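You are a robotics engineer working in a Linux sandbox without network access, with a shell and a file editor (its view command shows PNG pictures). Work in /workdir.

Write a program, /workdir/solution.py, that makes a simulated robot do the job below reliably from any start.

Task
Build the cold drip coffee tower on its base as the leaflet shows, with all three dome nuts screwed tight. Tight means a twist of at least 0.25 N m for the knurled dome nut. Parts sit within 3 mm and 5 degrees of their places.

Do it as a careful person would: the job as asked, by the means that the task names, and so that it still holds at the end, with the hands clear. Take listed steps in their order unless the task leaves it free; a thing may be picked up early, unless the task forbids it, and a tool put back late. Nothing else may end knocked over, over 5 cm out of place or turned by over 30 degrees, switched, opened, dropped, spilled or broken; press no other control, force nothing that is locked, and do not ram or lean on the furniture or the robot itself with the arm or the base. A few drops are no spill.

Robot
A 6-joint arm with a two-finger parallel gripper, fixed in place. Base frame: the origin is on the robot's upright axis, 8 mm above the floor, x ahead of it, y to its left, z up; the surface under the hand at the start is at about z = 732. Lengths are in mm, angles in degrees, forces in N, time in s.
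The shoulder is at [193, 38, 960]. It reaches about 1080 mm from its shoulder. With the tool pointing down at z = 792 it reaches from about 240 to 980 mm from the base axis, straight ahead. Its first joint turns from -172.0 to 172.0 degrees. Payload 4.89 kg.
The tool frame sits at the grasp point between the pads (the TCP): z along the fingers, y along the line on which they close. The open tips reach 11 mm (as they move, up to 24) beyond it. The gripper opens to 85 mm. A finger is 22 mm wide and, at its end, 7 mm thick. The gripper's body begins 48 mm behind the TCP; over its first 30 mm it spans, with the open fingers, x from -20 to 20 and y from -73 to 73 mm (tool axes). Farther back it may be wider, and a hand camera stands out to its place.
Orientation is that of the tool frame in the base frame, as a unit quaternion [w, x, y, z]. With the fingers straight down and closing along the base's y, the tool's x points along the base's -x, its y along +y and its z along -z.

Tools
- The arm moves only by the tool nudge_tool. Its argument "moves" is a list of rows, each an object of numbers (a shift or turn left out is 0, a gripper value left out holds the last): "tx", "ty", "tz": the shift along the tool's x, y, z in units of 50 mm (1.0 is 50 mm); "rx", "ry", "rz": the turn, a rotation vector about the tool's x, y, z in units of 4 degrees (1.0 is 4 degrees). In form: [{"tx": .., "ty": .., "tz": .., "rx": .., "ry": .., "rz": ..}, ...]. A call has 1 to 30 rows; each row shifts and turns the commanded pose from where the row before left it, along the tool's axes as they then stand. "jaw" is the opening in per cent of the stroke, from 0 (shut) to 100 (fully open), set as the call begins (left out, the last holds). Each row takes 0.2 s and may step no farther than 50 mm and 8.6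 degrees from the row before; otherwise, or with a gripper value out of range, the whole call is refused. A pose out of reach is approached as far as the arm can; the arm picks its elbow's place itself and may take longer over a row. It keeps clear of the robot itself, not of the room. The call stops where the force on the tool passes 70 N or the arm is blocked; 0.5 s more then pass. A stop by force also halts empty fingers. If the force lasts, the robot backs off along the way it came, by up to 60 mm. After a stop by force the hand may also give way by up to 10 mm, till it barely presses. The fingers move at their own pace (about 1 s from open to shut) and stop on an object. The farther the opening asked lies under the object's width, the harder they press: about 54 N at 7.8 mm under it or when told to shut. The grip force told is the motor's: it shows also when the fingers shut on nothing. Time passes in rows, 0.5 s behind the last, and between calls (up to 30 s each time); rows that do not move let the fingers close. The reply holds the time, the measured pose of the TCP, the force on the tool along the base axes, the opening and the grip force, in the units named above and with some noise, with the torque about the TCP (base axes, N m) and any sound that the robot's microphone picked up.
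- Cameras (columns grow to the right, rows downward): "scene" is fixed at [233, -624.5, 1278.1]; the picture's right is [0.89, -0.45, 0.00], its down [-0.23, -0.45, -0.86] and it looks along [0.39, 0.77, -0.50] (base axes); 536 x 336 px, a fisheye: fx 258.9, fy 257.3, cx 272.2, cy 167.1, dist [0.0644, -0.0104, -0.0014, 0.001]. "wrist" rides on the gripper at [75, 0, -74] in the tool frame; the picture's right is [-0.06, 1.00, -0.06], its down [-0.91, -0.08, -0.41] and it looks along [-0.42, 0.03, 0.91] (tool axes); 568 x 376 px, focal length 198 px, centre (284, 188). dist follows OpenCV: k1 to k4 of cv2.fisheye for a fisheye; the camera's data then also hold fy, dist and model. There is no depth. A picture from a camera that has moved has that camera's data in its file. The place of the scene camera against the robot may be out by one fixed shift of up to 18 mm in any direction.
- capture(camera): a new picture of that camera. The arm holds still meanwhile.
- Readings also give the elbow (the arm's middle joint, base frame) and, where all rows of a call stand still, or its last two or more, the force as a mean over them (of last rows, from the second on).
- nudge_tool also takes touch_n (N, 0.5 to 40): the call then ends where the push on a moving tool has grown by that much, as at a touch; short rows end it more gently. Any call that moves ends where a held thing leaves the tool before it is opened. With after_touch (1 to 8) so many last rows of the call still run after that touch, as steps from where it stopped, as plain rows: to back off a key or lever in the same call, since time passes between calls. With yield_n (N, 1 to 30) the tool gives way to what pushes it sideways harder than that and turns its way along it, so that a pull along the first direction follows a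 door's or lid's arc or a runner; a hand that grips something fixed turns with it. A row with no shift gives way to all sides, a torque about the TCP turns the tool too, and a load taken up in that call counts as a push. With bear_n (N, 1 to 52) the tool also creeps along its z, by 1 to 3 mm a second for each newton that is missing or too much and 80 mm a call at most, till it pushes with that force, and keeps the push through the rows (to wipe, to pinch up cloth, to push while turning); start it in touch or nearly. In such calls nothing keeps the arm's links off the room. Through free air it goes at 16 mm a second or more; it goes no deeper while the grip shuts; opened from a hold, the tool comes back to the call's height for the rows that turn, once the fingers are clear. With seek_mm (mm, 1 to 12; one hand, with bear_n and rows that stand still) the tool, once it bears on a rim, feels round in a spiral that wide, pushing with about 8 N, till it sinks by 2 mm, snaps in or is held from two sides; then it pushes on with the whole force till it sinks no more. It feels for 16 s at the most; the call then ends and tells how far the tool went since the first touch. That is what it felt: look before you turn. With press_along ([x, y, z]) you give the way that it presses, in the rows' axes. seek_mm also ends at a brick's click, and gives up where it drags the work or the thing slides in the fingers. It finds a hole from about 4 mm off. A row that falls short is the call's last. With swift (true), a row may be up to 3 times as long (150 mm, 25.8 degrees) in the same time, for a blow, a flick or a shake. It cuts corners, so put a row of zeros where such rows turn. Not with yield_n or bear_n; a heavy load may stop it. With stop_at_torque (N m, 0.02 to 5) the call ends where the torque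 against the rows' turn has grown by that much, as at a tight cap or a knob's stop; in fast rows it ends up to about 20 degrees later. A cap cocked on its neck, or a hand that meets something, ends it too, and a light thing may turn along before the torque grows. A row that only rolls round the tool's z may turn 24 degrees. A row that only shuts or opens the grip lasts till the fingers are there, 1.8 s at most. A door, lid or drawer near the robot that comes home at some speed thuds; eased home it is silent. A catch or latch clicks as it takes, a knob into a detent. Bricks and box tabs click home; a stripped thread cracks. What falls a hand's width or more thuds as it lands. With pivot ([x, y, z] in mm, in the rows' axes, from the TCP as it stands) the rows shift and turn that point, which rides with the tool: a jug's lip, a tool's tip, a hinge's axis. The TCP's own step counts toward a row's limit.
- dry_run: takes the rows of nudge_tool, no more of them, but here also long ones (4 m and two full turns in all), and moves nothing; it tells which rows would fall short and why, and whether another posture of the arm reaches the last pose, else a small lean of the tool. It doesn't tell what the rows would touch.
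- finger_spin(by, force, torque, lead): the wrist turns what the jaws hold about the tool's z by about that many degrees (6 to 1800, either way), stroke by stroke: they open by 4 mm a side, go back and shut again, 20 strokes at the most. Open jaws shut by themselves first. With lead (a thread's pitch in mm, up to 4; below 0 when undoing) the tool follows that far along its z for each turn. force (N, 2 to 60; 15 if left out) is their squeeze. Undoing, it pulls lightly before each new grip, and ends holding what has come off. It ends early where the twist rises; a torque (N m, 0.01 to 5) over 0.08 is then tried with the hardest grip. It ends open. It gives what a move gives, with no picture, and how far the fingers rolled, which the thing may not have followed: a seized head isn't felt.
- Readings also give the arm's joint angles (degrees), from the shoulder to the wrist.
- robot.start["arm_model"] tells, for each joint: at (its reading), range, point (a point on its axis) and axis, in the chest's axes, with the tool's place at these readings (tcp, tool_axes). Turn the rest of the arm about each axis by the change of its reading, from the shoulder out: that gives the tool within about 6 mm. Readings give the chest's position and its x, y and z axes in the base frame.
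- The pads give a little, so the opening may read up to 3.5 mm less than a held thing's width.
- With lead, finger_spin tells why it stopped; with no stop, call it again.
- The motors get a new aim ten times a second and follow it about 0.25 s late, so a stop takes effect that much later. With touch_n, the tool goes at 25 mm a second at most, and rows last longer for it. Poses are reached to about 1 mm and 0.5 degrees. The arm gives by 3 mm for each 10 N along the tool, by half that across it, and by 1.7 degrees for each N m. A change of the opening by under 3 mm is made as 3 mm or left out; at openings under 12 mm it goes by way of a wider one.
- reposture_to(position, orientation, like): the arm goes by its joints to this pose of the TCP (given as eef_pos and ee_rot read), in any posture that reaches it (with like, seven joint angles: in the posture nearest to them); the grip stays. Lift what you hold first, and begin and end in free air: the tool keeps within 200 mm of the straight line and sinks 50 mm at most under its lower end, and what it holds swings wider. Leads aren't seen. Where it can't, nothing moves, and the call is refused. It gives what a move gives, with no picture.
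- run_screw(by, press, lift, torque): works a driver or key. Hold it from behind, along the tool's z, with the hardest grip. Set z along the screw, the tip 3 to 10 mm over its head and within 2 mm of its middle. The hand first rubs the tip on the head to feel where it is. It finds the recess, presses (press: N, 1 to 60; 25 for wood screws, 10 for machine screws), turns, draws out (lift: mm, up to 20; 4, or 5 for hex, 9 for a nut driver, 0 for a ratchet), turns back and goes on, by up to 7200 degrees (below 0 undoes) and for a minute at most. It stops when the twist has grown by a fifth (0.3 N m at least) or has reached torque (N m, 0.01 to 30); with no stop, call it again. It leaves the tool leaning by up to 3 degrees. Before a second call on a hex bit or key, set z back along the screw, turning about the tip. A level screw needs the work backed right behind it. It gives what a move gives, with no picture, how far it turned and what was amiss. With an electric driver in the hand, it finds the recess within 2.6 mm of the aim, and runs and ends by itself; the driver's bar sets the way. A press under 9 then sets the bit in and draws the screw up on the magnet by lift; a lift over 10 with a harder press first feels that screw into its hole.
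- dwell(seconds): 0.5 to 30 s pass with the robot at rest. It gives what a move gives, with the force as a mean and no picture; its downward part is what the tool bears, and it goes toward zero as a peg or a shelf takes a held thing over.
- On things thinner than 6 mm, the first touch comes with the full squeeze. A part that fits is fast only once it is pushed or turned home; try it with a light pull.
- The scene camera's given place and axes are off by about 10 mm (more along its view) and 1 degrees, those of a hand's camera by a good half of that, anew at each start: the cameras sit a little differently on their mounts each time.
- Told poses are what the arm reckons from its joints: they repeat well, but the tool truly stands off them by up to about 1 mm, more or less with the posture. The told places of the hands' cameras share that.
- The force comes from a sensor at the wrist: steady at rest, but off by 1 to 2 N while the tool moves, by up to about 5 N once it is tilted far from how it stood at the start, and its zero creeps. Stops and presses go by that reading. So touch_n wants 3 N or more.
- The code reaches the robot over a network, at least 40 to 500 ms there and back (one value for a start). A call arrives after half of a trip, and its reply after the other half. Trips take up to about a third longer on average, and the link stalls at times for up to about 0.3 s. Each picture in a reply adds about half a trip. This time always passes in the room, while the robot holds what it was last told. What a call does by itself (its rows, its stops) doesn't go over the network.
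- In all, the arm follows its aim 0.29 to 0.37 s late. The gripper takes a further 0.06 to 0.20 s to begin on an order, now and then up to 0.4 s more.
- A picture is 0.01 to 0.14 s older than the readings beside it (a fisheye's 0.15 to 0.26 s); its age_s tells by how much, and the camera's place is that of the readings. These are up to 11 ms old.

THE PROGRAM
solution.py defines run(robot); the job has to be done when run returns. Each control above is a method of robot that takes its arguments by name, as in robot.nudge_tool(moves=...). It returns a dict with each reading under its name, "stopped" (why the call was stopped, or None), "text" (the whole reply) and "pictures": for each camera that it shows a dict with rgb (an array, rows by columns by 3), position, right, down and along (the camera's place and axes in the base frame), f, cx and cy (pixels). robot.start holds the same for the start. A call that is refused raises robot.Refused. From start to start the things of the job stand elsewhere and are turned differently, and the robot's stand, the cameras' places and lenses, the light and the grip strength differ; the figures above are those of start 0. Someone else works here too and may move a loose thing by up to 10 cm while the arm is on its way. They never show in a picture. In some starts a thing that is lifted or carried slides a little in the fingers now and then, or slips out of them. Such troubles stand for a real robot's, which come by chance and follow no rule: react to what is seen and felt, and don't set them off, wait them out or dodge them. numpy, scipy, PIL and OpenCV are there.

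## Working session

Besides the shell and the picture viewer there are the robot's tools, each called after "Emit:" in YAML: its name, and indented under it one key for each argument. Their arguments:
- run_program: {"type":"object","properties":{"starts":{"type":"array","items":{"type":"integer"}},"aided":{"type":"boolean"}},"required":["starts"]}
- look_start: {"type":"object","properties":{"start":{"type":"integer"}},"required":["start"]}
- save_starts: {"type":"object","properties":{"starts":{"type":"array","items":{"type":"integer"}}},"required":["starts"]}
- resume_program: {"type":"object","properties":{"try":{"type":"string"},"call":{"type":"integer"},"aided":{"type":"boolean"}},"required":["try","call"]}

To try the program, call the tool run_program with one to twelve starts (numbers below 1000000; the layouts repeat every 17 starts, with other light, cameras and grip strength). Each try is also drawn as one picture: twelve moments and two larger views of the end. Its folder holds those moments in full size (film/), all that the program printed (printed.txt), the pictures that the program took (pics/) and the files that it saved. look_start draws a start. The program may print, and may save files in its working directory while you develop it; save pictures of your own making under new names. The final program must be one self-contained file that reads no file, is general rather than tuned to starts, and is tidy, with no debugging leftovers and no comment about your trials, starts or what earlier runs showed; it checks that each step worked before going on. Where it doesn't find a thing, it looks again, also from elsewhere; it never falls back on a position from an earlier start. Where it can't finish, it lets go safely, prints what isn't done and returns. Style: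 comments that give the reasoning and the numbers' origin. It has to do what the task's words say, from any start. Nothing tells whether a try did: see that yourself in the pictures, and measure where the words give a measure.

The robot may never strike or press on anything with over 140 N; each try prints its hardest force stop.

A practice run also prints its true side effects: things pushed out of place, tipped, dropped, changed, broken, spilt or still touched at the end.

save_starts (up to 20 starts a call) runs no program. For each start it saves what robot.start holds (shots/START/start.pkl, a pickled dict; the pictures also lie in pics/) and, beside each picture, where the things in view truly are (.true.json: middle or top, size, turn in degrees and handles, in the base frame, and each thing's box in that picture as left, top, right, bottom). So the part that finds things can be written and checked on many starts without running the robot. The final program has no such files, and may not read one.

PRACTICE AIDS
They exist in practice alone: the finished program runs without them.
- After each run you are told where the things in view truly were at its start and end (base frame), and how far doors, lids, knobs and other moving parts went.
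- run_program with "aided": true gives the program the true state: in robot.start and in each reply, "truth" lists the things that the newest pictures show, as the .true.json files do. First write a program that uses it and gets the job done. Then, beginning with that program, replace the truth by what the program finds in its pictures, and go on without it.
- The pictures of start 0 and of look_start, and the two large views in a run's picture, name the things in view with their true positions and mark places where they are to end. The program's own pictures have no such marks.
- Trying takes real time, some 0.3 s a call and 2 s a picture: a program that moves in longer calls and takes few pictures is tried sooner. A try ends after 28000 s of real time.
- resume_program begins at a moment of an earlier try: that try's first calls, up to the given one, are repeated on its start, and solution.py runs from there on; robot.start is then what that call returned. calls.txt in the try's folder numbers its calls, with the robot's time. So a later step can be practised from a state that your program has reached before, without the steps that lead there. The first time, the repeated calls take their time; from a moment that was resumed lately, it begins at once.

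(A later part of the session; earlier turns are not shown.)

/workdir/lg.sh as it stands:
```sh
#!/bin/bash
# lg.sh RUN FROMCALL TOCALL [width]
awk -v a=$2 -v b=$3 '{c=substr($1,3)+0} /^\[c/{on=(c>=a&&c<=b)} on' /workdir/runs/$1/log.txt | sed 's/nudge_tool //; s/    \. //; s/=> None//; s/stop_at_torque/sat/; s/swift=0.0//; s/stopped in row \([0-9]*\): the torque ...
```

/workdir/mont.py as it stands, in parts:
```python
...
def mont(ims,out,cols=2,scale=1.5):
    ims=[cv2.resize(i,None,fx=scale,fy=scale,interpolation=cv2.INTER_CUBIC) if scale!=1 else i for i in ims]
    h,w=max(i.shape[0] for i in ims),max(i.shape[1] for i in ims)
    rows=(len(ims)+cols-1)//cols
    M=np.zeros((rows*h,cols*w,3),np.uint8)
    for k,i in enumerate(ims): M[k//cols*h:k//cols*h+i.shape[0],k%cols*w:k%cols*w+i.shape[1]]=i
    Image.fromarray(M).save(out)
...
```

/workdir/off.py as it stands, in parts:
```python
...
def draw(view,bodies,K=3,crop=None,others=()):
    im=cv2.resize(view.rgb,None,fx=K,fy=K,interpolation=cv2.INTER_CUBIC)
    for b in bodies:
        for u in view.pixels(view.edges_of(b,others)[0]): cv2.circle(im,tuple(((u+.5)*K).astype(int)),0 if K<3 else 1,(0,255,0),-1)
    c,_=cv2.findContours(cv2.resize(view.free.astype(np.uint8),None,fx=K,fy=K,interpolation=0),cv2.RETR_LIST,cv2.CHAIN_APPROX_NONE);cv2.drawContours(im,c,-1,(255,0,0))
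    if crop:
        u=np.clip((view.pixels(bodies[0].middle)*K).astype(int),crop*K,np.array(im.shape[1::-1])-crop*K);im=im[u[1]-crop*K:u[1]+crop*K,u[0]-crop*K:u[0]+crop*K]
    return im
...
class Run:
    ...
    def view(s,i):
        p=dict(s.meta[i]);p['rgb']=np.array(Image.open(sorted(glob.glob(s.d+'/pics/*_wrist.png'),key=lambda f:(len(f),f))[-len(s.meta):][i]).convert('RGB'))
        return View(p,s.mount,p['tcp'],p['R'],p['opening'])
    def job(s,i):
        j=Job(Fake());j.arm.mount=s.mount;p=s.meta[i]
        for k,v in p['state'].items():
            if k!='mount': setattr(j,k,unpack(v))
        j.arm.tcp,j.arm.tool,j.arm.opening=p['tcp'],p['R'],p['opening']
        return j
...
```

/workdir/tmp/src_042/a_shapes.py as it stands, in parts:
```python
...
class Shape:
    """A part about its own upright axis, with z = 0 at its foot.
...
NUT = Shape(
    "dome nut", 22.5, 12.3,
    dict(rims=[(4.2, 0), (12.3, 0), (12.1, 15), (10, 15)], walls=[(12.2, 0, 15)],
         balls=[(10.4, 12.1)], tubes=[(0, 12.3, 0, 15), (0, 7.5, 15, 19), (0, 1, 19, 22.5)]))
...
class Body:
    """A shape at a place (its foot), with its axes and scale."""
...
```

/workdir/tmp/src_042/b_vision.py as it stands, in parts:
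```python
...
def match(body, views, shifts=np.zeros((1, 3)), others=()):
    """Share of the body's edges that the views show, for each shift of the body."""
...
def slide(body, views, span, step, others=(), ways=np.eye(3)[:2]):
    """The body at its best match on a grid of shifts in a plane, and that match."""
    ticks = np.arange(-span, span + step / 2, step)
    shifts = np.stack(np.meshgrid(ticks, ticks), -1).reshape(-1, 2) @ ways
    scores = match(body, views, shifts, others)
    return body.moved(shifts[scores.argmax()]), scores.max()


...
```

```bash
cd /workdir && cat > t60.py <<'EOF'
from off import *
r=Run('042_start151')
ims=[]
j=r.job(181)
for i,b in ((180,(1007.92,259.46,737.32)),(181,(1007.92,259.46,737.32)),(186,(1007.92,259.46,737.32)),(187,(1007.92,259.46,737.32)),(154,(1062.18,-84.49,737.58)),(155,(1062.18,-84.49,737.58)),(178,(1135.88,-65.19,737.43)),(179,(1135.88,-65.19,737.43))):
    v=r.view(i);B=Body(NUT,b,np.eye(3),1.081)
    print(i,match(B,[v]))
    ims.append(draw(v,[B],5,36))
mont(ims,'tmp/m.png',4,1)
print(j.arm.shoulder)
EOF
python3 t60.py; cat src/b_vision.py
```

```text
180 [0.]
181 [0.67]
186 [0.52]
187 [0.62]
154 [0.65]
155 [0.72]
178 [0.46]
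179 [0.]
[ 60.1  -0.1 959.9]


# --------------------------------------------------------------------------
# The hand's outline. The fingers are four-bar links, 57 mm long from a pivot
# 12.7 mm off the middle and 80 mm behind the TCP, which gives the data sheet's
# tips: 11 mm beyond the TCP when open, 24 mm when shut.
# --------------------------------------------------------------------------

CAMERA = np.array([75.0, 0.0, -74.0])


def tip_reach(opening):
    return 11 + 0.96 * (np.sqrt(57.15 ** 2 - (opening / 2 - 5.1) ** 2) - 43.2)


def hand_bars(opening):
    """The hand as bars in the tool frame: (end, end, half thickness, half width in x)."""
    tip, half = tip_reach(opening), opening / 2
    joint = (half + 7.6, tip - 47.5)
    elbow = (joint[0] + 17.5, joint[1] - 7)
    crank = (np.interp(opening, [0, 21, 51, 85], [58, 61, 64, 64]), -67 - 0.27 * opening)
    sides = [((half + 3.5, tip), (half + 3.5, tip - 38), 3.5, 11),
             ((half + 9, tip - 6), (half + 9, tip - 44), 4.5, 8),
             ((joint[0], joint[1] + 6), (12.7, -85), 6, 19.5),
             (joint, (elbow[0] + 4, elbow[1]), 6, 13.5),
             (elbow, (crank[0], crank[1] - 6), 6, 13.5),
             ((12, -50), (12, -110), 14, 20), ((32, -70), (32, -110), 12, 20)]
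    return [(np.array([0, side * a[0], a[1]]), np.array([0, side * b[0], b[1]]), thick, wide)
            for side in (-1, 1) for a, b, thick, wide in sides]


def bar_points(a, b, thick, wide, spacing):
    """Points on a bar's faces."""
    across = unit(np.cross(b - a, [1.0, 0, 0]))
    spans = (np.linalg.norm(b - a), 2 * thick, 2 * wide)
    grid = np.stack(np.meshgrid(*[np.linspace(-1, 1, 2 + int(s / spacing)) for s in spans]), -1)
    grid = grid[np.abs(grid).max(-1) == 1]
    return (a + b) / 2 + grid @ np.array([(b - a) / 2, thick * across, [wide, 0, 0]])


@functools.cache
def hand_points(opening):
    """The whole hand, with the camera on +x, the box on -x and the wrist behind."""
    blocks = [((88, 0, -88), (88, 0, -125), 18, 22), ((52, 0, -108), (52, 0, -135), 10, 15),
              ((-46, 0, -88), (-46, 0, -128), 18, 11)]
    bars = hand_bars(opening) + [(np.array(a, float), np.array(b, float), t, w)
                                 for a, b, t, w in blocks]
    wrist = [39 * level(np.arange(0, 360, 10.0)) - z * UP for z in range(108, 200, 15)]
    return np.vstack([bar_points(*bar, 6) for bar in bars] + wrist)


# --------------------------------------------------------------------------
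# Pictures
# --------------------------------------------------------------------------

def packed(values):
    """Values up to 128 in 16 bits, which halves the memory that a picture takes."""
    return np.clip(np.round(256 * values), -32767, 32767).astype(np.int16)


def unpacked(values):
    return values * np.float32(1 / 256)


class Mount:
    """How the wrist camera truly sits: a shift and a turn in its told axes."""

    def __init__(self):
        self.error = np.zeros(6)
        self.known = False


class View:
    """One wrist picture with the tool's pose and opening at that moment."""

    def __init__(self, picture, mount, tcp, tool, opening):
        self.rgb, self.f, self.mount = picture["rgb"], picture["f"], mount
        self.tcp, self.tool, self.opening = tcp, tool, opening
        # cx, cy count from the picture's corner; pixel indices from its first pixel's middle.
        self.centre = np.array([picture["cx"], picture["cy"]]) - 0.5
        axes = np.array([picture[k] for k in ("right", "down", "along")], float).T
        self.told_axes = Rotation.from_matrix(axes).as_matrix()
        self.told_eye = np.array(picture["position"], float)
        # Colour slopes relative to the local brightness, in units of the picture's own
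        # grain, so that neither the light nor the camera's noise sets a threshold.
        smooth = cv2.GaussianBlur(self.rgb.astype(np.float32), (0, 0), 0.6)
        light = np.sqrt(cv2.GaussianBlur(smooth.mean(2), (0, 0), 4) + 15)[..., None]
        dx, dy = cv2.Scharr(smooth, -1, 1, 0) / light, cv2.Scharr(smooth, -1, 0, 1) / light
        grain = np.median(np.sqrt((dx ** 2 + dy ** 2).sum(2)))
        self.dx, self.dy = packed(dx / grain), packed(dy / grain)
        self.apply_mount()

    def apply_mount(self):
        self.eye = self.told_eye + self.told_axes @ self.mount.error[:3]
        self.axes = self.told_axes @ turn(self.mount.error[3:])
        self.level = None
        covered = np.zeros(self.rgb.shape[:2], np.uint8)
        for bar in hand_bars(self.opening):
            corners = self.pixels(self.tcp + bar_points(*bar, 1e3) @ self.tool.T)
            cv2.fillConvexPoly(covered, cv2.convexHull(corners.round().astype(np.int32)), 1)
        margin = 7 if self.mount.known else 31
        self.free = cv2.dilate(covered, np.ones((margin, margin), np.uint8)) == 0
        self.free[:3] = self.free[-3:] = self.free[:, :3] = self.free[:, -3:] = False

    def pixels(self, points):
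        local = (points - self.eye) @ self.axes
        return self.centre + self.f * local[..., :2] / np.maximum(local[..., 2:], 5.0)

    def shows(self, pixels):
        """Whether pixels lie in the picture and off the fingers."""
        at = np.clip(pixels.round(), 0, np.array(self.free.shape[::-1]) - 1).astype(int)
        return self.free[at[..., 1], at[..., 0]]

    def slopes(self, pixels, normals):
        """Strength of the colour slope across and along lines, for rows of pixels."""
        at = pixels.astype(np.float32)
        dx, dy = (unpacked(cv2.remap(d, at, None, cv2.INTER_LINEAR)) for d in (self.dx, self.dy))
        nx, ny = normals[..., :1].astype(np.float32), normals[..., 1:].astype(np.float32)
        across, along = dx * nx + dy * ny, dx * ny - dy * nx
        return (np.sqrt(np.einsum("...i,...i", across, across)),
                np.sqrt(np.einsum("...i,...i", along, along)))

    def level_edges(self):
        """Per pixel: the edge there, taken as level, by the cosine and sine of twice its
        bearing (times its worth), and whether the pixel shows the room at all."""
        if self.level is None:
            dx, dy = unpacked(self.dx), unpacked(self.dy)
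            xx, yy, xy = (dx * dx).sum(2), (dy * dy).sum(2), (dx * dy).sum(2)
            angle, power = 0.5 * np.arctan2(2 * xy, xx - yy), np.hypot(2 * xy, xx - yy)
            v, u = np.indices(angle.shape)
            nx, ny = np.cos(angle), np.sin(angle)
            nz = -(nx * (u - self.centre[0]) + ny * (v - self.centre[1])) / self.f
            normal = np.dstack([nx, ny, nz]) @ self.axes.T
            twice = 2 * np.arctan2(normal[..., 1], normal[..., 0])
            worth = power / (power + 5) * self.free
            self.level = packed(np.dstack([worth * np.cos(twice), worth * np.sin(twice), self.free]))
        return unpacked(self.level)

    def edges_of(self, body, others=()):
        """The body's visible edge points, and their normals in the picture."""
        points, tangents = body.shape.outline(body.inward(self.eye))
        points, tangents = body.outward(points), tangents @ body.axes.T
        pixels = self.pixels(points)
        seen = self.shows(pixels)
        for other in others:
            seen &= ~hidden(other.inward(points), other.inward(self.eye), other.shape.bulk)
        run = unit(self.pixels(points + 0.1 * tangents) - pixels)
        return points[seen], (run[:, ::-1] * [1, -1])[seen], seen.mean()


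def edge_worth(across, along):
    """0 to 1: how surely there is an edge in the expected direction. It saturates early,
    so that the faint rims of glass count nearly as much as those of dark wood."""
    clean = np.maximum(across - 1.5 * along, 0) ** 2
    return clean / (clean + 3.0)


def match(body, views, shifts=np.zeros((1, 3)), others=()):
    """Share of the body's edges that the views show, for each shift of the body."""
    total, count = np.zeros(len(shifts)), 0.0
    for view in views:
        points, normals, share = view.edges_of(body, others)
        if len(points) < 25:
            continue
        step = 1 + len(points) // max(60000 // len(shifts), 90)
        points, normals = points[::step], normals[::step]
        weight = share / np.sum((view.eye - body.middle) ** 2)
        worth = edge_worth(*view.slopes(view.pixels(points + shifts[:, None]), normals))
        total += weight * worth.mean(1)
        count += weight
    return total / count if count else total


def slide(body, views, span, step, others=(), ways=np.eye(3)[:2]):
    """The body at its best match on a grid of shifts in a plane, and that match."""
    ticks = np.arange(-span, span + step / 2, step)
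    shifts = np.stack(np.meshgrid(ticks, ticks), -1).reshape(-1, 2) @ ways
    scores = match(body, views, shifts, others)
    return body.moved(shifts[scores.argmax()]), scores.max()


def fit(body, views, doubt, others=(), frame=np.eye(3), about=None, widths=(2, 1.5, 1, 1)):
    """Draws the body's edges onto the nearest edges of the views.

    doubt holds how far off the body may be: three shifts and three turns (about
    a point, in the axes of frame) and the scale; a zero pins that freedom.
    widths are the search widths in pixels, round by round.
    """
    doubt = np.array(doubt, float)
    free = np.flatnonzero(doubt)
    change = np.zeros(7)

    def changed(x):
        return body.moved(frame @ x[:3], frame @ x[3:6], x[6], about)

    for width in widths:
        now = changed(change)
        nudged = [changed(change + 1e-3 * np.eye(7)[k]) for k in free]
        offsets = np.arange(-2 * width - 0.5, 2 * width + 0.6, 0.5)
        rates, gaps, worths = [], [], []
        for view in views:
            points, normals, _ = view.edges_of(now, others)
            if len(points) < 10:
                continue
            pixels, rows = view.pixels(points), np.arange(len(points))
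            across, along = view.slopes(pixels[:, None] + offsets[:, None] * normals[:, None],
                                        normals[:, None])
            across = cv2.GaussianBlur(across, (3, 1), 0)
            before, here, after = across[:, :-2], across[:, 1:-1], across[:, 2:]
            worth = edge_worth(here, along[:, 1:-1]) * ((here >= before) & (here > after))
            best = (worth * np.exp(-0.5 * (offsets[1:-1] / width) ** 2)).argmax(1)
            a, b, c = before[rows, best], here[rows, best], after[rows, best]
            gaps.append(offsets[1:-1][best] + 0.25 * (c - a) / np.maximum(2 * b - a - c, 1e-6))
            worths.append(worth[rows, best])
            local = now.inward(points)
            rates.append(np.stack([((view.pixels(n.outward(local)) - pixels) * normals).sum(1)
                                   for n in nudged], 1) / 1e-3)
        if not gaps:
            break
        rate, gap, worth = np.vstack(rates), np.concatenate(gaps), np.concatenate(worths)
        step = np.zeros(len(free))
        for _ in range(6):
            weight = worth / (1 + ((gap - rate @ step) / (0.4 * width)) ** 2)
            step = np.linalg.solve(rate.T @ (rate * weight[:, None]) + np.diag(doubt[free] ** -2),
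                                   rate.T @ (weight * gap) - change[free] / doubt[free] ** 2)
        change[free] += step
    return changed(change)


def feature_tracks(views):
    """Spots that show in three views or more: (view, track, direction in the camera)."""
    sift = cv2.SIFT_create(contrastThreshold=0.015, enable_precise_upscale=True)
    spots = []
    for view in views:
        keys, looks = sift.detectAndCompute(cv2.cvtColor(view.rgb, cv2.COLOR_RGB2GRAY),
                                            view.free.astype(np.uint8))
        small = [i for i, key in enumerate(keys) if key.size < 8]  # large blobs have no sharp place
        flat = (np.array([keys[i].pt for i in small]).reshape(-1, 2) - view.centre) / view.f
        spots.append((np.c_[flat, np.ones(len(flat))], looks[small] if small else None))
    parent = {}

    def root(spot):
        while parent.setdefault(spot, spot) != spot:
            spot = parent[spot]
        return spot

    for i, j in itertools.combinations(range(len(views)), 2):
        if min(len(spots[i][0]), len(spots[j][0])) < 8:
            continue
        pairs = [a for a, b in cv2.BFMatcher().knnMatch(spots[i][1], spots[j][1], 2)
                 if a.distance < 0.7 * b.distance]
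        for pair in pairs if len(pairs) >= 8 else ():
            a, b = spots[i][0][pair.queryIdx], spots[j][0][pair.trainIdx]
            normal = unit(np.cross(views[i].axes @ a, views[j].axes @ b))
            # Rays to one spot miss each other by no more than twice the mount's error.
            if abs(normal @ (views[j].eye - views[i].eye)) < (2 if views[i].mount.known else 22):
                parent[root((i, *a))] = root((j, *b))
    tracks = {}
    for spot in list(parent):
        tracks.setdefault(root(spot), []).append(spot)
    sound = [t for t in tracks.values() if 3 <= len(t) == len({spot[0] for spot in t})]
    rows = np.array([(k, *spot) for k, track in enumerate(sound) for spot in track]).reshape(-1, 5)
    return rows[:, 1].astype(int), rows[:, 0].astype(int), rows[:, 2:]


def room_spots(views, calibrate=False):
    """The well-seen spots in the room. To calibrate, the mount's error is adjusted till the
    rays to each spot meet; that needs views with large turns and tilts between them."""
    mount = views[0].mount
    seen_in, track, direction = feature_tracks(views)
    if len(track) < 60:
        return np.zeros((0, 3))
    told_axes = np.array([v.told_axes for v in views])[seen_in]
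    told_eyes = np.array([v.told_eye for v in views])[seen_in]

    def triangulate(error):
        axes, eyes = told_axes @ turn(error[3:]), told_eyes + told_axes @ error[:3]
        rays = unit(np.einsum("nij,nj->ni", axes, direction))
        weight = np.ones(len(rays))
        for _ in range(2):
            off_ray = (np.eye(3) - rays[:, :, None] * rays[:, None]) * weight[:, None, None]
            a, b = np.zeros((track.max() + 1, 3, 3)), np.zeros((track.max() + 1, 3, 1))
            np.add.at(a, track, off_ray)
            np.add.at(b, track, off_ray @ eyes[..., None])
            spots = np.linalg.solve(a + 1e-12 * np.eye(3), b)[track, :, 0]
            local = np.einsum("nji,nj->ni", axes, spots - eyes)
            weight = (300 / np.maximum(np.linalg.norm(local, axis=1), 50)) ** 2
        return spots, views[0].f * (local[:, :2] / np.maximum(local[:, 2:], 20) - direction[:, :2])

    good = np.ones(len(track), bool)
    for limit in (3, 1.5, 1) if mount.known else (9, 3, 1.5):
        if calibrate:
            mount.error = least_squares(lambda e: triangulate(e)[1][good].ravel(), mount.error,
                                        loss="cauchy", f_scale=limit / 3, max_nfev=12).x
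        spots, misses = triangulate(mount.error)
        worst = np.zeros(track.max() + 1)
        np.maximum.at(worst, track, np.linalg.norm(misses, axis=1))
        good = worst[track] < limit
        if good.sum() < 30:
            return np.zeros((0, 3))
    mount.known = True
    for view in views:
        view.apply_mount()
    return np.unique(spots[good & (np.bincount(track)[track] > 3)], axis=0)


class Chart:
    """A level grid over the bench, on which the edges of all views are laid together."""

    def __init__(self, views, centre, span, step):
        self.views, self.step = views, step
        self.corner = np.array(centre[:2]) - span
        self.size = int(2 * span / step) + 1
        self.fields = {}

    def laid(self, view, image, z, how=cv2.INTER_LINEAR):
        lens = np.array([[view.f, 0, view.centre[0]], [0, view.f, view.centre[1]], [0, 0, 1]])
        grid = np.c_[self.step * np.eye(3)[:, :2], np.r_[self.corner, z] - view.eye]
        return cv2.warpPerspective(image, lens @ view.axes.T @ grid, (self.size, self.size),
                                   flags=how | cv2.WARP_INVERSE_MAP)

    def field(self, z):
        """Edges at one height, as the cosine and sine of twice their direction. Edges that
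        truly lie at this height add up over the views; all others blur out."""
        if z not in self.fields:
            total = np.zeros((3, self.size, self.size), np.float32)
            ticks = np.arange(self.size, dtype=np.float32) * self.step
            for view in self.views:
                x, y, h = (np.r_[self.corner, z] - view.eye).astype(np.float32)
                nearness = h * h / ((ticks + x) ** 2 + (ticks[:, None] + y) ** 2 + h * h) ** 2
                total += self.laid(view, view.level_edges(), z).transpose(2, 0, 1) * nearness
            self.fields[z] = packed(total[:2] / (total[2] + 0.1 * total[2].max()))
        return unpacked(self.fields[z])

    def rings(self, rims):
        """For each grid point, how well level circles (x, y, r, z) about it show."""
        score, length = 0, 0
        for z in np.unique(rims[:, 3]):
            here = rims[rims[:, 3] == z]
            half = int((np.hypot(here[:, 0], here[:, 1]) + here[:, 2]).max() / self.step) + 3
            gy, gx = np.mgrid[-half:half + 1, -half:half + 1] * self.step
            kernel = 0
            for x, y, r, _ in here:
                out = gx - x + 1j * (gy - y)
                band = np.exp(-((np.abs(out) - r) / self.step) ** 2)
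                kernel, length = kernel + band * np.exp(2j * np.angle(out)), length + band.sum()
            for part, plane in zip((kernel.real, kernel.imag), self.field(z)):
                score = score + cv2.filter2D(plane, -1, part.astype(np.float32),
                                             borderType=cv2.BORDER_CONSTANT)
        return score / length

    def contrast(self, z):
        """For each grid point, its log colour in most views against that of the bench round it."""
        layers = np.sort([self.laid(v, v.rgb * v.free[..., None], z, cv2.INTER_NEAREST) for v in self.views], 0)
        middle = (len(layers) - 1 + (layers == 0).sum(0)) // 2  # of those that show the point
        photo = np.take_along_axis(layers, middle[None], 0)[0]
        bare = cv2.medianBlur(photo, 2 * int(70 / self.step) + 1)  # wider than any solid part
        contrast = np.log((photo + np.float32(8)) / (bare + np.float32(8))) * (photo > 0) * (bare > 0)
        return self.blurred(contrast, 4)

    def blots(self, z):
        """That contrast as one number: under 0.1 for wood grain, about 0.5 for glass, else 1."""
        return np.minimum(np.linalg.norm(self.contrast(z), axis=2) / 0.3, 1)

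    def haze(self, z):
        """About 0.5 where the wood looks greyer (by 0.13 or more, behind glass), but not much
        darker or lighter, over a patch some 55 mm wide."""
        red, green, blue = self.contrast(z).transpose(2, 0, 1)
        grey, solid = np.clip((blue - red) / 0.12, 0, 1), np.float32(abs(green) > 0.35)
        return self.blurred(grey, 12) - self.blurred(grey, 30) - 2 * self.blurred(solid, 20)

    def blurred(self, values, width):
        return cv2.GaussianBlur(values, (0, 0), width / self.step)

    def clear_of(self, bodies, margin):
        """Which grid points lie off these bodies."""
        clear = np.ones((self.size, self.size), np.uint8)
        for x, y, radius, _ in np.vstack([body.posts() for body in bodies]):
            cv2.circle(clear, self.index((x, y))[::-1], int((radius + margin) / self.step), 0, -1)
        return clear

    def index(self, spot):
        column, row = np.clip((spot[:2] - self.corner) / self.step, 0, self.size - 1)
        return round(row), round(column)

    def peaks(self, score, count, spacing):
        window = np.ones((2 * int(spacing / self.step) + 1,) * 2, np.uint8)
        at = np.argwhere((score == cv2.dilate(score, window)) & (score > 0))
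        at = at[np.argsort(-score[tuple(at.T)])[:count]]
        return self.corner + self.step * at[:, ::-1]
```

View /workdir/tmp/m.png

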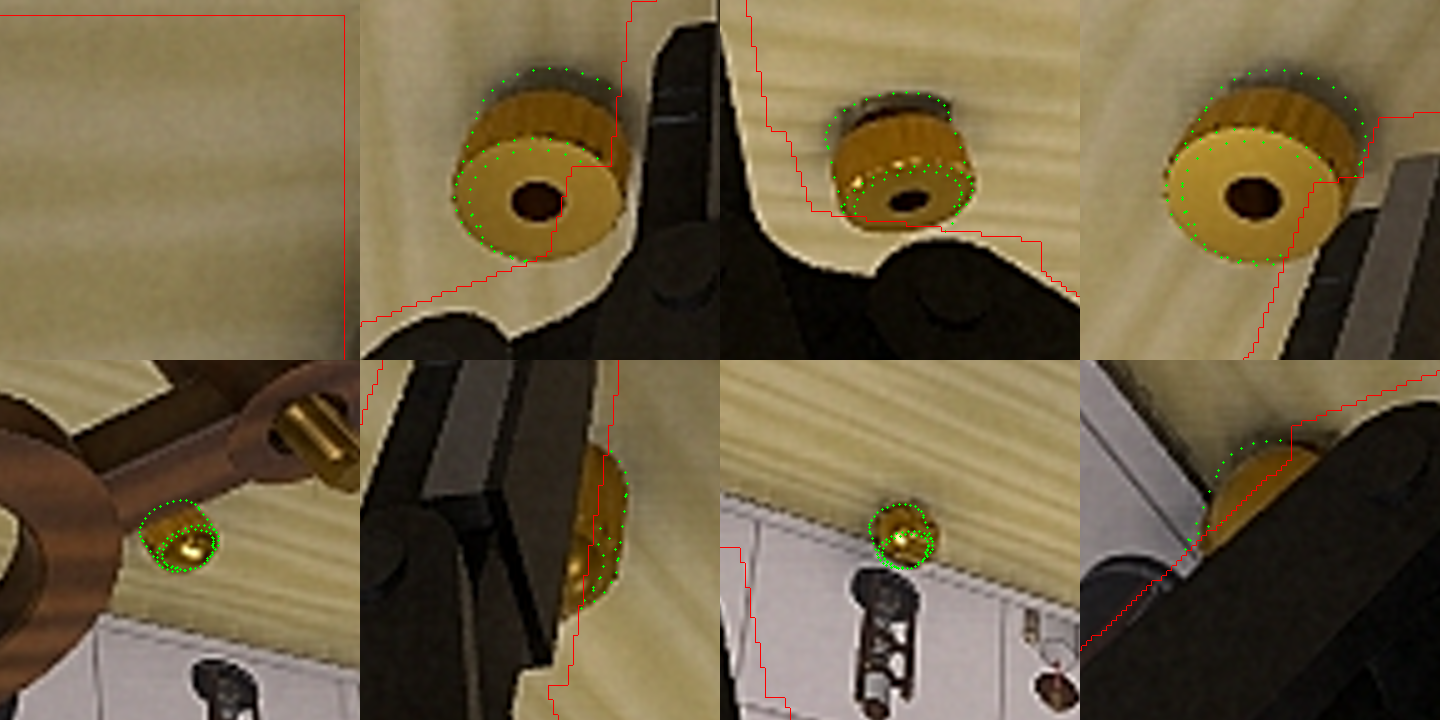

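```bash
cd /workdir && cat > t61.py <<'EOF'
from off import *
import re
r=Run('042_start151')
vs=[r.view(i) for i in (181,186,187,188)]
best=[]
for R_,z1,z0,rb in itertools.product((12.2,12.6,13),(13,14,15,16,17),(2,3,4,5),(3.4,3.8,4.2)):
    T=Shape("thumb nut",z1,R_,dict(rims=[(R_,z0),(R_,z1),(rb,z1)],walls=[(R_,z0,z1)],tubes=[(0,R_,z0,z1)]))
    b,s=slide(Body(T,(1007.92,259.46,737.32),np.eye(3),1.081),vs,2,0.5)
    best.append((s,R_,z1,z0,rb,b.place))
best.sort(key=lambda t:-t[0])
for b in best[:6]: print(b)
EOF
python3 t61.py; sed -n 1,99p src/z_dev.py
```

```text
(np.float64(0.8676424406542806), 12.2, 15, 5, 3.8, array([1008.42,  259.46,  737.32]))
(np.float64(0.8673443219878042), 12.2, 15, 5, 3.4, array([1008.42,  259.46,  737.32]))
(np.float64(0.8666130961926989), 12.2, 15, 5, 4.2, array([1008.42,  259.46,  737.32]))
(np.float64(0.8437262514571724), 12.2, 14, 4, 3.8, array([1009.42,  259.46,  737.32]))
(np.float64(0.8382393802987446), 12.2, 14, 5, 3.8, array([1008.92,  259.46,  737.32]))
(np.float64(0.8375381909811284), 12.2, 16, 5, 3.8, array([1007.42,  259.46,  737.32]))


# ======================= development wrapper =======================
import pickle, time, traceback, base64, zlib
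np.set_printoptions(suppress=True, linewidth=220, precision=2)
_SH = {s.name: s for s in LEAFLET_ORDER + [BASE]}
_TN = {FLASK: 'drip flask', SHELF: 'tower shelf', CYLINDER: 'coffee cylinder', FILTER: 'ceramic filter', SPREADER: 'drip spreader',
       PILLAR: 'tower pillar', NUT: 'knurled dome nut', VESSEL: 'water vessel', LID: 'tower lid', BASE: 'tower base'}
class _D: calls = 0; pics = []; lines = []; job = None; truth = None; clock = 0; marks = {}; depth = 0
def _log(*a):
    _D.lines.append('[c%d p%d t%.0f] ' % (_D.calls, len(_D.pics) - 1, _D.clock) + ' '.join(str(x) for x in a))
def _pack(x):
    if isinstance(x, Body): return ('BODY', x.shape.name, x.place.tolist(), x.axes.tolist(), float(x.scale))
    if isinstance(x, np.ndarray): return ('ARR', x.tolist(), x.shape)
    if isinstance(x, (list, tuple)): return type(x)(_pack(y) for y in x)
    if isinstance(x, np.generic): return x.item()
    return x if isinstance(x, (int, float, str, bool, type(None))) else None
def _unpack(x):
    if isinstance(x, tuple) and x and isinstance(x[0], str):
        if x[0] == 'BODY': return Body(_SH[x[1]], *x[2:])
        if x[0] == 'ARR': return np.array(x[1]).reshape(x[2])
    if isinstance(x, (list, tuple)): return type(x)(_unpack(y) for y in x)
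    return x
def _state():
    j = _D.job
    d = {k: _pack(v) for k, v in vars(j).items() if k not in ('arm', 'first_blots')}
    d['mount'] = _pack(j.arm.mount.error)
    return d
def _true(b):
    best = None
    for o in _D.truth or []:
        if o['name'] == _TN[b.shape] and 'centre' in o:
            c = np.r_[o['centre'][:2], o['foot_top_z'][0]]
            if b.shape is SHELF: c = c - 16.5 * b.scale * level(o['yaw'] + 90.)
            if best is None or np.linalg.norm(c - b.place) < np.linalg.norm(best[0] - b.place): best = (c, o)
    return '' if best is None else ' err%s tilt%s' % ((b.place - best[0]).round(1), best[1].get('tilt'))
def _show(x):
    if isinstance(x, Body): return '%s@%s lean%.1f%s%s' % (x.shape.name, x.place.round(2), x.lean, '' if x.shape.round else ' yaw%.2f' % bearing_of(x.axes[:, 0]), _true(x))
    if isinstance(x, Grip): return 'grip(h%.0f t%.0f w%.1f)' % (heading_of(x.tool), x.tilt, x.width)
    if isinstance(x, View): return 'view'
    if isinstance(x, np.ndarray) and x.shape == (3, 3): return 'R(h%.0f t%.0f)' % (heading_of(x), np.degrees(np.arccos(np.clip(-x[2, 2], -1, 1))))
    if isinstance(x, (list, tuple)): return '(' + ', '.join(_show(y) for y in x) + ')' if len(x) < 5 else '(%d)' % len(x)
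    if isinstance(x, (float, np.floating)): return '%.2f' % x
    return str(x)
class _Robot:
    def __init__(s, r): s.r = r; s.start = r.start; s.Refused = r.Refused
    def __getattr__(s, name):
        f = getattr(s.r, name)
        def call(**kw):
            _D.calls += 1
            r = f(**kw)
            _D.clock = r.get('clock', _D.clock)
            if name == 'capture':
                a = _D.job.arm; p = dict(r['pictures'][kw['camera']]); _D.truth = r.get('truth')
                p.update(rgb=None, tcp=a.tcp.copy(), R=a.tool.copy(), opening=a.opening, truth=r.get('truth'), call=_D.calls, state=_state())
                _D.pics.append(p)
            else:
                o = {k: (len(v) if k == 'moves' else np.round(np.asarray(v, float), 2)) for k, v in kw.items()}
                _log('    .', name, ' '.join('%s=%s' % kv for kv in o.items()), '->', r.get('eef_pos'), 'F', r.get('force'), 'T', r.get('wrist_torque'), 'o', r.get('opening'), r.get('gripper_force'), (r.get('stopped') or '')[:110],
                     {k: v for k, v in r.items() if not k.startswith('stopped') and k not in ('stopped', 'text', 'clock', 'eef_pos', 'ee_rot', 'force', 'wrist_torque', 'opening', 'gripper_force', 'joint angles', 'elbow', 'chest position', 'chest axes', 'pictures', 'truth', 'mean force', "joints allow a turn about the tool's z of")} or '',
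                     repr(r['text'][:600]) if name not in ('nudge_tool', 'dwell') or 'seek_mm' in kw else '')
            return r
        return call
def _trace(name, after=None, args=True):
    if not hasattr(Job, name): return
    f = getattr(Job, name)
    def g(self, *a, **k):
        if name in ('add_part', 'screw_down', 'tighten', 'put'):
            _D.marks[_D.calls] = _state(); _log('MARK', name, _D.calls, 'built', len(self.built))
        try:
            r = f(self, *a, **k)
        except Setback as e:
            _log('!!', name, 'Setback:', e); raise
        _log(name, _show(list(a)) if args else '', '=>', _show(r), after(self, a, r) if after else '')
        return r
    setattr(Job, name, g)
#TRACES
_init = Job.__init__
_RESUME = None
def _init2(self, robot):
    _init(self, robot); _D.job = self
    if _RESUME:
        d = pickle.loads(base64.b64decode(_RESUME))
        self.arm.mount.error = _unpack(d.pop('mount')); self.arm.mount.known = True
        for k, v in d.items(): setattr(self, k, _unpack(v))
        self.first_blots = np.zeros((561, 561), np.float32)
Job.__init__ = _init2
_run = run
#EXTRA
def run(robot):
    t = time.time(); c = time.process_time()
    try:
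        _run(_Robot(robot))
    except Exception:
        print(traceback.format_exc()[-200:]); _log(traceback.format_exc())
    open('log.txt', 'w').write('\n'.join(_D.lines) + '\n')
    for p in _D.pics: p['rgb'] = None
    pickle.dump(_D.pics, open('meta.pkl', 'wb')); pickle.dump(_D.marks, open('marks.pkl', 'wb'))
    print('built', len(_D.job.built), 'calls', _D.calls, 'pics', len(_D.pics), 'clock %.0f cpu %.0f MB %d' % (_D.clock, time.process_time() - c, __import__('resource').getrusage(0).ru_maxrss // 1024))
```

```bash
cd /workdir && ./lg.sh 042_start142 440 526 200
```

```text
[c440 p148 t1008] moves=17 -> [846.5 52.3 810.8] F [0.4 0.7 0.6] T [-0.1 0.11 0.0] o 42.0 0.0 
[c441 p149 t1008] seen? dome nut@[847.16 52.1 743.96] lean0.0 err[ 0.2 1.1 -0. ] tilt0 m0.61
[c441 p149 t1008] locate => dome nut@[847.16 52.1 743.96] lean0.0 err[ 0.2 1.1 -0. ] tilt0 
[c441 p149 t1008] forget_gone => () 
[c442 p149 t1010] moves=3 -> [846.4 52.1 796.9] F [0.5 0.3 0.8] T [-0.06 0.12 -0.01] o 42.0 0.0 
[c443 p149 t1012] moves=7 touch_n=5.0 -> [846.4 52.2 770.3] F [0.7 0.4 0.4] T [-0.08 0.16 -0.03] o 42.0 0.0 
[c444 p150 t1012] seen? dome nut@[848.06 51.95 743.8 ] lean0.0 err[ 1.1 1. -0.2] tilt0 m0.88
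[c444 p150 t1012] locate => dome nut@[848.06 51.95 743.8 ] lean0.0 err[ 1.1 1. -0.2] tilt0 
[c445 p150 t1014] moves=3 -> [847.1 53.1 770.3] F [0.6 0.3 0.4] T [-0.06 0.11 -0.03] o 42.4 0.2 
[c446 p150 t1016] moves=3 -> [847.2 51.8 770.2] F [0.7 0.5 0.2] T [-0.09 0.14 -0.01] o 42.4 0.0 
[c447 p150 t1018] moves=2 jaw=0.0 -> [847.2 51.8 770.2] F [0.7 0.9 0.2] T [-0.13 0.12 -0.01] o 24.8 33.8 
[c448 p151 t1018] as_gripped (dome nut@[847.06 51.85 743.96] lean0.0 err[ 0.1 0.9 -0. ] tilt0 grip(h-21 t2 w24.5)) => dome nut@[847.27 52.07 743.96] lean0.0 err[ 0.3 1.1 -0. ] tilt0 
[c449 p151 t1020] moves=8 -> [847.1 51.9 800.1] F [0.6 0.4 -1.1] T [-0.09 0.13 -0.04] o 24.8 33.8 
[c450 p152 t1020] check_hold => view dome nut@[847.09 52.2 774.41] lean2.0 err[0.1 1.2 0.4] tilt0 m0.87 intool [ 1.1 0.3 25.7]
[c450 p152 t1020] take => True grip(h-21 t2 w24.5)
[c450 p152 t1020] MARK put 450 built 10
[c451 p152 t1025] moves=17 -> [915.3 -128.0 998.4] F [0.2 1.0 -0.5] T [-0.17 0.07 -0.02] o 24.8 33.6 
[c452 p153 t1025] check_hold => view dome nut@[ 916. -127.81 972.72] lean0.3 err[0. 0.2 0.7] tilt2 m0.72 intool [ 1.1 0.3 25.7]
[c452 p153 t1025] recheck_base => True base@[885.39 -67.63 743.92] lean0.0 yaw57.43 err[ 0.4 1.4 -0.1] tilt0 m0.65
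[c453 p153 t1027] moves=3 -> [915.1 -127.7 983.2] F [0.8 0.2 -0.2] T [-0.04 0.18 -0.02] o 24.8 33.9 
[c454 p154 t1027] check_hold => view dome nut@[ 915.8 -127.51 957.52] lean0.3 err[-0.2 0.5 0.5] tilt2 m0.67 intool [ 1.1 0.3 25.7]
[c454 p154 t1027] recheck_base => True base@[885.06 -67.97 743.89] lean0.0 yaw57.51 err[ 0.1 1. -0.1] tilt0 m0.68
[c455 p154 t1029] moves=3 -> [914.6 -127.1 978.0] F [0.8 0.3 -0.2] T [-0.05 0.17 -0.02] o 24.8 33.6 
[c456 p154 t1032] moves=9 touch_n=5.0 -> [914.7 -127.3 969.0] F [0.3 -0.5 -1.7] T [-0.05 0.18 -0.02] o 24.8 34.2 
[c457 p154 t1034] moves=3 touch_n=5.0 -> [914.7 -127.3 969.0] F [0.9 0.1 0.6] T [-0.07 0.17 -0.02] o 24.8 33.4 TOUCH 3
[c457 p154 t1034] lower => 8.86 
[c457 p154 t1034] insert (-12.48 [0. 0. 0.] 5) => 8.86 
[c457 p154 t1034] put => False 
[c458 p154 t1035] moves=2 jaw=39.72 -> [914.7 -127.2 969.0] F [0.6 0.5 0.3] T [-0.07 0.12 -0.02] o 34.0 0.0 
[c459 p154 t1037] moves=5 -> [915.0 -127.3 999.6] F [0.8 0.2 -0.4] T [-0.05 0.15 -0.03] o 34.0 0.1 
[c460 p154 t1041] moves=14 -> [915.9 -126.8 1012.7] F [0.8 0.1 -0.4] T [-0.03 0.15 -0.02] o 34.0 0.0 
[c462 p155 t1045] moves=13 -> [914.6 -126.4 1012.6] F [0.7 0.2 0.0] T [-0.05 0.17 -0.03] o 34.0 0.0 
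[c463 p156 t1045] recheck_base => True base@[884.91 -67.99 743.84] lean0.0 yaw57.41 err[-0.1 1. -0.2] tilt0 m0.60
[c463 p156 t1045] seen? dome nut@[ 915.37 -126.8 942.28] lean0.2 err[-0.6 1.2 -0.7] tilt0 m0.71
[c463 p156 t1045] on_tower => dome nut@[ 915.37 -126.8 942.28] lean0.2 err[-0.6 1.2 -0.7] tilt0 rel [-33. -57. 197.53] off [-0.13 0.09 7.87]
[c463 p156 t1045] MARK screw_down 463 built 10
[c464 p156 t1050] moves=2 jaw=39.38 -> [914.6 -126.4 1012.5] F [0.6 0.7 -0.4] T [-0.11 0.14 -0.04] o 34.0 0.0 
[c465 p156 t1056] moves=22 -> [914.8 -126.5 996.9] F [0.4 0.4 0.0] T [-0.09 0.11 -0.01] o 34.0 0.0 
[c466 p156 t1058] moves=7 touch_n=5.0 -> [914.6 -126.7 970.9] F [0.3 0.5 0.6] T [-0.08 0.09 -0.01] o 34.0 0.0 
[c467 p156 t1060] moves=2 jaw=15.89 -> [914.8 -126.6 971.0] F [0.8 0.4 0.7] T [-0.06 0.06 -0.01] o 24.8 33.7 
[c468 p156 t1064] moves=15 swift=1.0 sat=0.12 -> [914.1 -128.7 970.1] F [-1.4 -3.0 -0.1] T [-0.08 0.14 -0.01] o 24.8 33.8 
[c469 p156 t1069] moves=16 swift=1.0 jaw=39.38 -> [915.0 -127.0 969.9] F [0.8 0.5 0.1] T [-0.09 0.14 -0.02] o 34.0 0.1 
[c470 p156 t1070] moves=2 jaw=15.83 -> [914.2 -127.4 970.1] F [-1.5 -1.1 0.7] T [-0.09 0.2 -0.03] o 24.0 33.9 
[c471 p156 t1074] moves=15 swift=1.0 sat=0.12 -> [915.0 -128.9 968.9] F [0.2 -4.8 1.5] T [-0.14 0.35 -0.02] o 24.0 34.1 
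[c472 p156 t1079] moves=16 swift=1.0 jaw=39.38 -> [915.9 -126.6 968.2] F [0.5 0.2 0.2] T [-0.05 0.14 -0.02] o 33.2 0.1 
[c473 p156 t1081] moves=2 jaw=15.8 -> [915.2 -127.1 968.2] F [-1.8 -1.0 0.5] T [-0.08 0.18 -0.03] o 24.8 33.2 
[c474 p156 t1085] moves=15 swift=1.0 sat=0.12 -> [914.9 -128.9 967.5] F [-0.4 -4.8 0.3] T [-0.21 0.24 0.02] o 24.8 33.7 
[c475 p156 t1091] moves=16 swift=1.0 jaw=39.38 -> [915.7 -126.3 967.8] F [0.4 0.5 0.2] T [-0.09 0.1 -0.02] o 34.0 0.0 
[c476 p156 t1092] moves=2 jaw=15.62 -> [914.9 -127.0 967.9] F [-2.2 -0.4 0.4] T [-0.18 0.12 -0.01] o 24.8 33.5 
[c477 p156 t1096] moves=15 swift=1.0 sat=0.12 -> [915.3 -130.0 967.9] F [-0.7 -7.0 2.2] T [-0.21 0.12 -0.03] o 24.8 33.5 
[c478 p156 t1102] moves=16 swift=1.0 jaw=39.38 -> [915.5 -126.4 966.5] F [0.6 0.6 0.4] T [-0.09 0.12 -0.02] o 34.0 0.0 
[c479 p156 t1104] moves=2 jaw=15.5 -> [915.3 -126.6 966.6] F [-0.6 -0.7 0.6] T [-0.06 0.15 -0.02] o 25.2 33.8 
[c480 p156 t1109] moves=15 swift=1.0 sat=0.12 -> [916.1 -130.6 968.7] F [0.3 -8.5 4.2] T [-0.25 -0.08 -0.06] o 25.2 33.4 
[c481 p156 t1114] moves=16 swift=1.0 jaw=39.38 -> [915.6 -126.6 965.4] F [0.6 0.2 0.1] T [-0.04 0.14 -0.02] o 34.0 0.2 
[c482 p156 t1116] moves=2 jaw=15.46 -> [915.6 -126.6 965.5] F [0.7 0.1 -0.1] T [-0.03 0.16 -0.02] o 13.2 0.0 
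[c482 p156 t1116] !! screw_down Setback: the fingers have lost the nut
[c482 p156 t1116] !! add_part Setback: the fingers have lost the nut
[c483 p156 t1119] moves=8 -> [911.7 -126.0 1025.2] F [0.9 0.5 -0.4] T [-0.09 0.16 -0.05] o 13.2 0.1 
[c483 p156 t1119] back_off 
[c484 p156 t1125] moves=27 -> [461.1 -297.5 1039.3] F [1.0 0.5 0.2] T [-0.09 0.2 -0.03] o 13.2 0.1 
[c486 p157 t1128] moves=10 -> [527.6 -176.2 1039.8] F [0.1 0.3 -0.4] T [-0.08 0.05 -0.01] o 13.2 0.0 
[c488 p158 t1132] moves=9 -> [557.9 -41.1 1040.0] F [0.7 0.3 -0.1] T [-0.07 0.12 -0.03] o 13.2 0.0 
[c490 p159 t1135] moves=12 -> [550.3 98.2 1039.7] F [0.6 0.3 0.1] T [-0.07 0.14 0.0] o 13.2 0.0 
[c492 p160 t1138] moves=9 -> [504.6 229.6 1039.8] F [0.8 0.1 -0.1] T [-0.01 0.14 -0.02] o 13.2 0.1 
[c494 p161 t1142] moves=14 -> [765.5 332.2 1039.6] F [0.3 0.3 -0.1] T [-0.06 0.07 -0.02] o 13.2 0.0 
[c496 p162 t1146] moves=12 -> [827.1 139.4 1040.3] F [0.4 0.6 -0.3] T [-0.09 0.12 -0.03] o 13.2 0.1 
[c498 p163 t1151] moves=18 -> [793.2 -262.9 1040.1] F [0.8 0.9 0.0] T [-0.14 0.17 -0.03] o 13.2 0.1 
[c500 p164 t1155] moves=12 -> [700.3 -444.1 1039.7] F [0.9 0.7 -0.1] T [-0.1 0.16 -0.02] o 13.2 0.1 
[c502 p165 t1161] moves=21 -> [885.9 -68.0 1034.2] F [0.3 0.3 0.2] T [-0.08 0.07 -0.03] o 13.2 0.0 
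[c504 p166 t1164] moves=11 -> [885.0 -68.4 1034.1] F [0.3 0.5 0.1] T [-0.08 0.09 -0.01] o 13.2 0.1 
[c506 p167 t1167] moves=10 -> [833.4 4.9 1034.3] F [0.5 0.9 0.4] T [-0.08 0.12 -0.06] o 13.2 0.1 
[c508 p168 t1171] moves=11 -> [795.5 -60.8 1033.8] F [0.8 0.6 0.7] T [-0.08 0.18 -0.08] o 13.2 0.1 
[c510 p169 t1174] moves=11 -> [821.7 -131.9 1033.1] F [-0.2 0.1 0.1] T [-0.05 0.02 -0.06] o 13.2 0.0 
[c512 p170 t1178] moves=13 -> [883.8 -68.1 1033.8] F [0.5 0.1 -0.2] T [-0.02 0.1 -0.02] o 13.2 0.0 
[c514 p171 t1182] moves=12 -> [885.2 -68.0 1034.0] F [0.3 0.3 0.1] T [-0.08 0.1 -0.03] o 13.2 0.1 
[c516 p172 t1186] moves=11 -> [885.3 -67.8 1033.9] F [0.4 0.4 0.1] T [-0.08 0.09 -0.01] o 13.2 0.1 
[c517 p173 t1186] recheck_base => True base@[909.1 -69.29 744.03] lean0.0 yaw78.89 err[0.1 0.7 0. ] tilt0 m0.65
[c517 p173 t1186] survey (1) => (17) 
 base base@[909.1 -69.29 744.03] lean0.0 yaw78.89 err[0.1 0.7 0. ] tilt0 k1.005 mount [-4.05 3.12 15.9 0.15 -0.47 -0.24]
[c518 p173 t1208] moves=30 -> [918.2 -107.7 1013.8] F [0.2 0.6 0.0] T [-0.09 0.05 -0.03] o 13.2 0.1 
[c519 p173 t1209] moves=1 -> [918.2 -107.6 1013.8] F [0.2 0.6 -0.2] T [-0.1 0.07 -0.03] o 13.2 0.0 
[c521 p174 t1213] moves=14 -> [953.1 -112.4 1012.6] F [0.1 0.6 0.2] T [-0.1 0.06 -0.04] o 13.2 0.0 
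[c522 p175 t1213] recheck_base => True base@[909.69 -69.22 743.93] lean0.0 yaw79.18 err[ 0.7 0.8 -0.1] tilt0 m0.47
[c522 p175 t1213] seen? dome nut@[ 959.92 -113. 937.27] lean0.2 err[ 0.9 1. -0.7] tilt0 m0.49
[c522 p175 t1213] on_tower => dome nut@[ 959.92 -113. 937.27] lean0.2 err[ 0.9 1. -0.7] tilt0 rel [-33.47 -57.36 192.41] off [ 0.11 -0.5 2.72]
[c522 p175 t1213] forget_gone => () 
[c522 p175 t1213] find_parts 
 lid@[ 612.43 -126.75 743.89] lean0.0 err[-0.6 1.2 -0.1] tilt0
 water vessel@[ 938.43 -372.75 743.89] lean0.0 err[-0.6 1.2 -0.1] tilt0
 dome nut@[708.18 24.13 755.7 ] lean90.0 err[10.2 1.1 11.7] tilt90
[c522 p175 t1213] MARK add_part 522 built 10
[c522 p175 t1213] MARK screw_down 522 built 10
[c523 p175 t1224] moves=2 jaw=39.38 -> [953.1 -112.4 1012.7] F [0.3 0.7 0.1] T [-0.11 0.1 -0.05] o 33.2 0.1 
[c524 p175 t1230] moves=22 -> [932.8 -109.3 991.3] F [0.3 0.5 0.1] T [-0.12 0.09 -0.01] o 33.2 0.2 
[c525 p175 t1231] moves=9 touch_n=5.0 -> [937.4 -110.1 984.0] F [0.2 0.4 0.1] T [-0.08 0.07 -0.04] o 33.2 0.0 {'out of reach approached as far as the arm can': 'row 3 (row 3: joint 3 at its end (1 is 
[c525 p175 t1231] !! screw_down Setback: something is in the way of the dome nut
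[c525 p175 t1231] !! add_part Setback: something is in the way of the dome nut
[c526 p175 t1234] moves=8 -> [907.9 -106.2 1044.4] F [0.8 0.5 -0.8] T [-0.09 0.15 -0.03] o 33.2 0.1 
[c526 p175 t1234] back_off 
```

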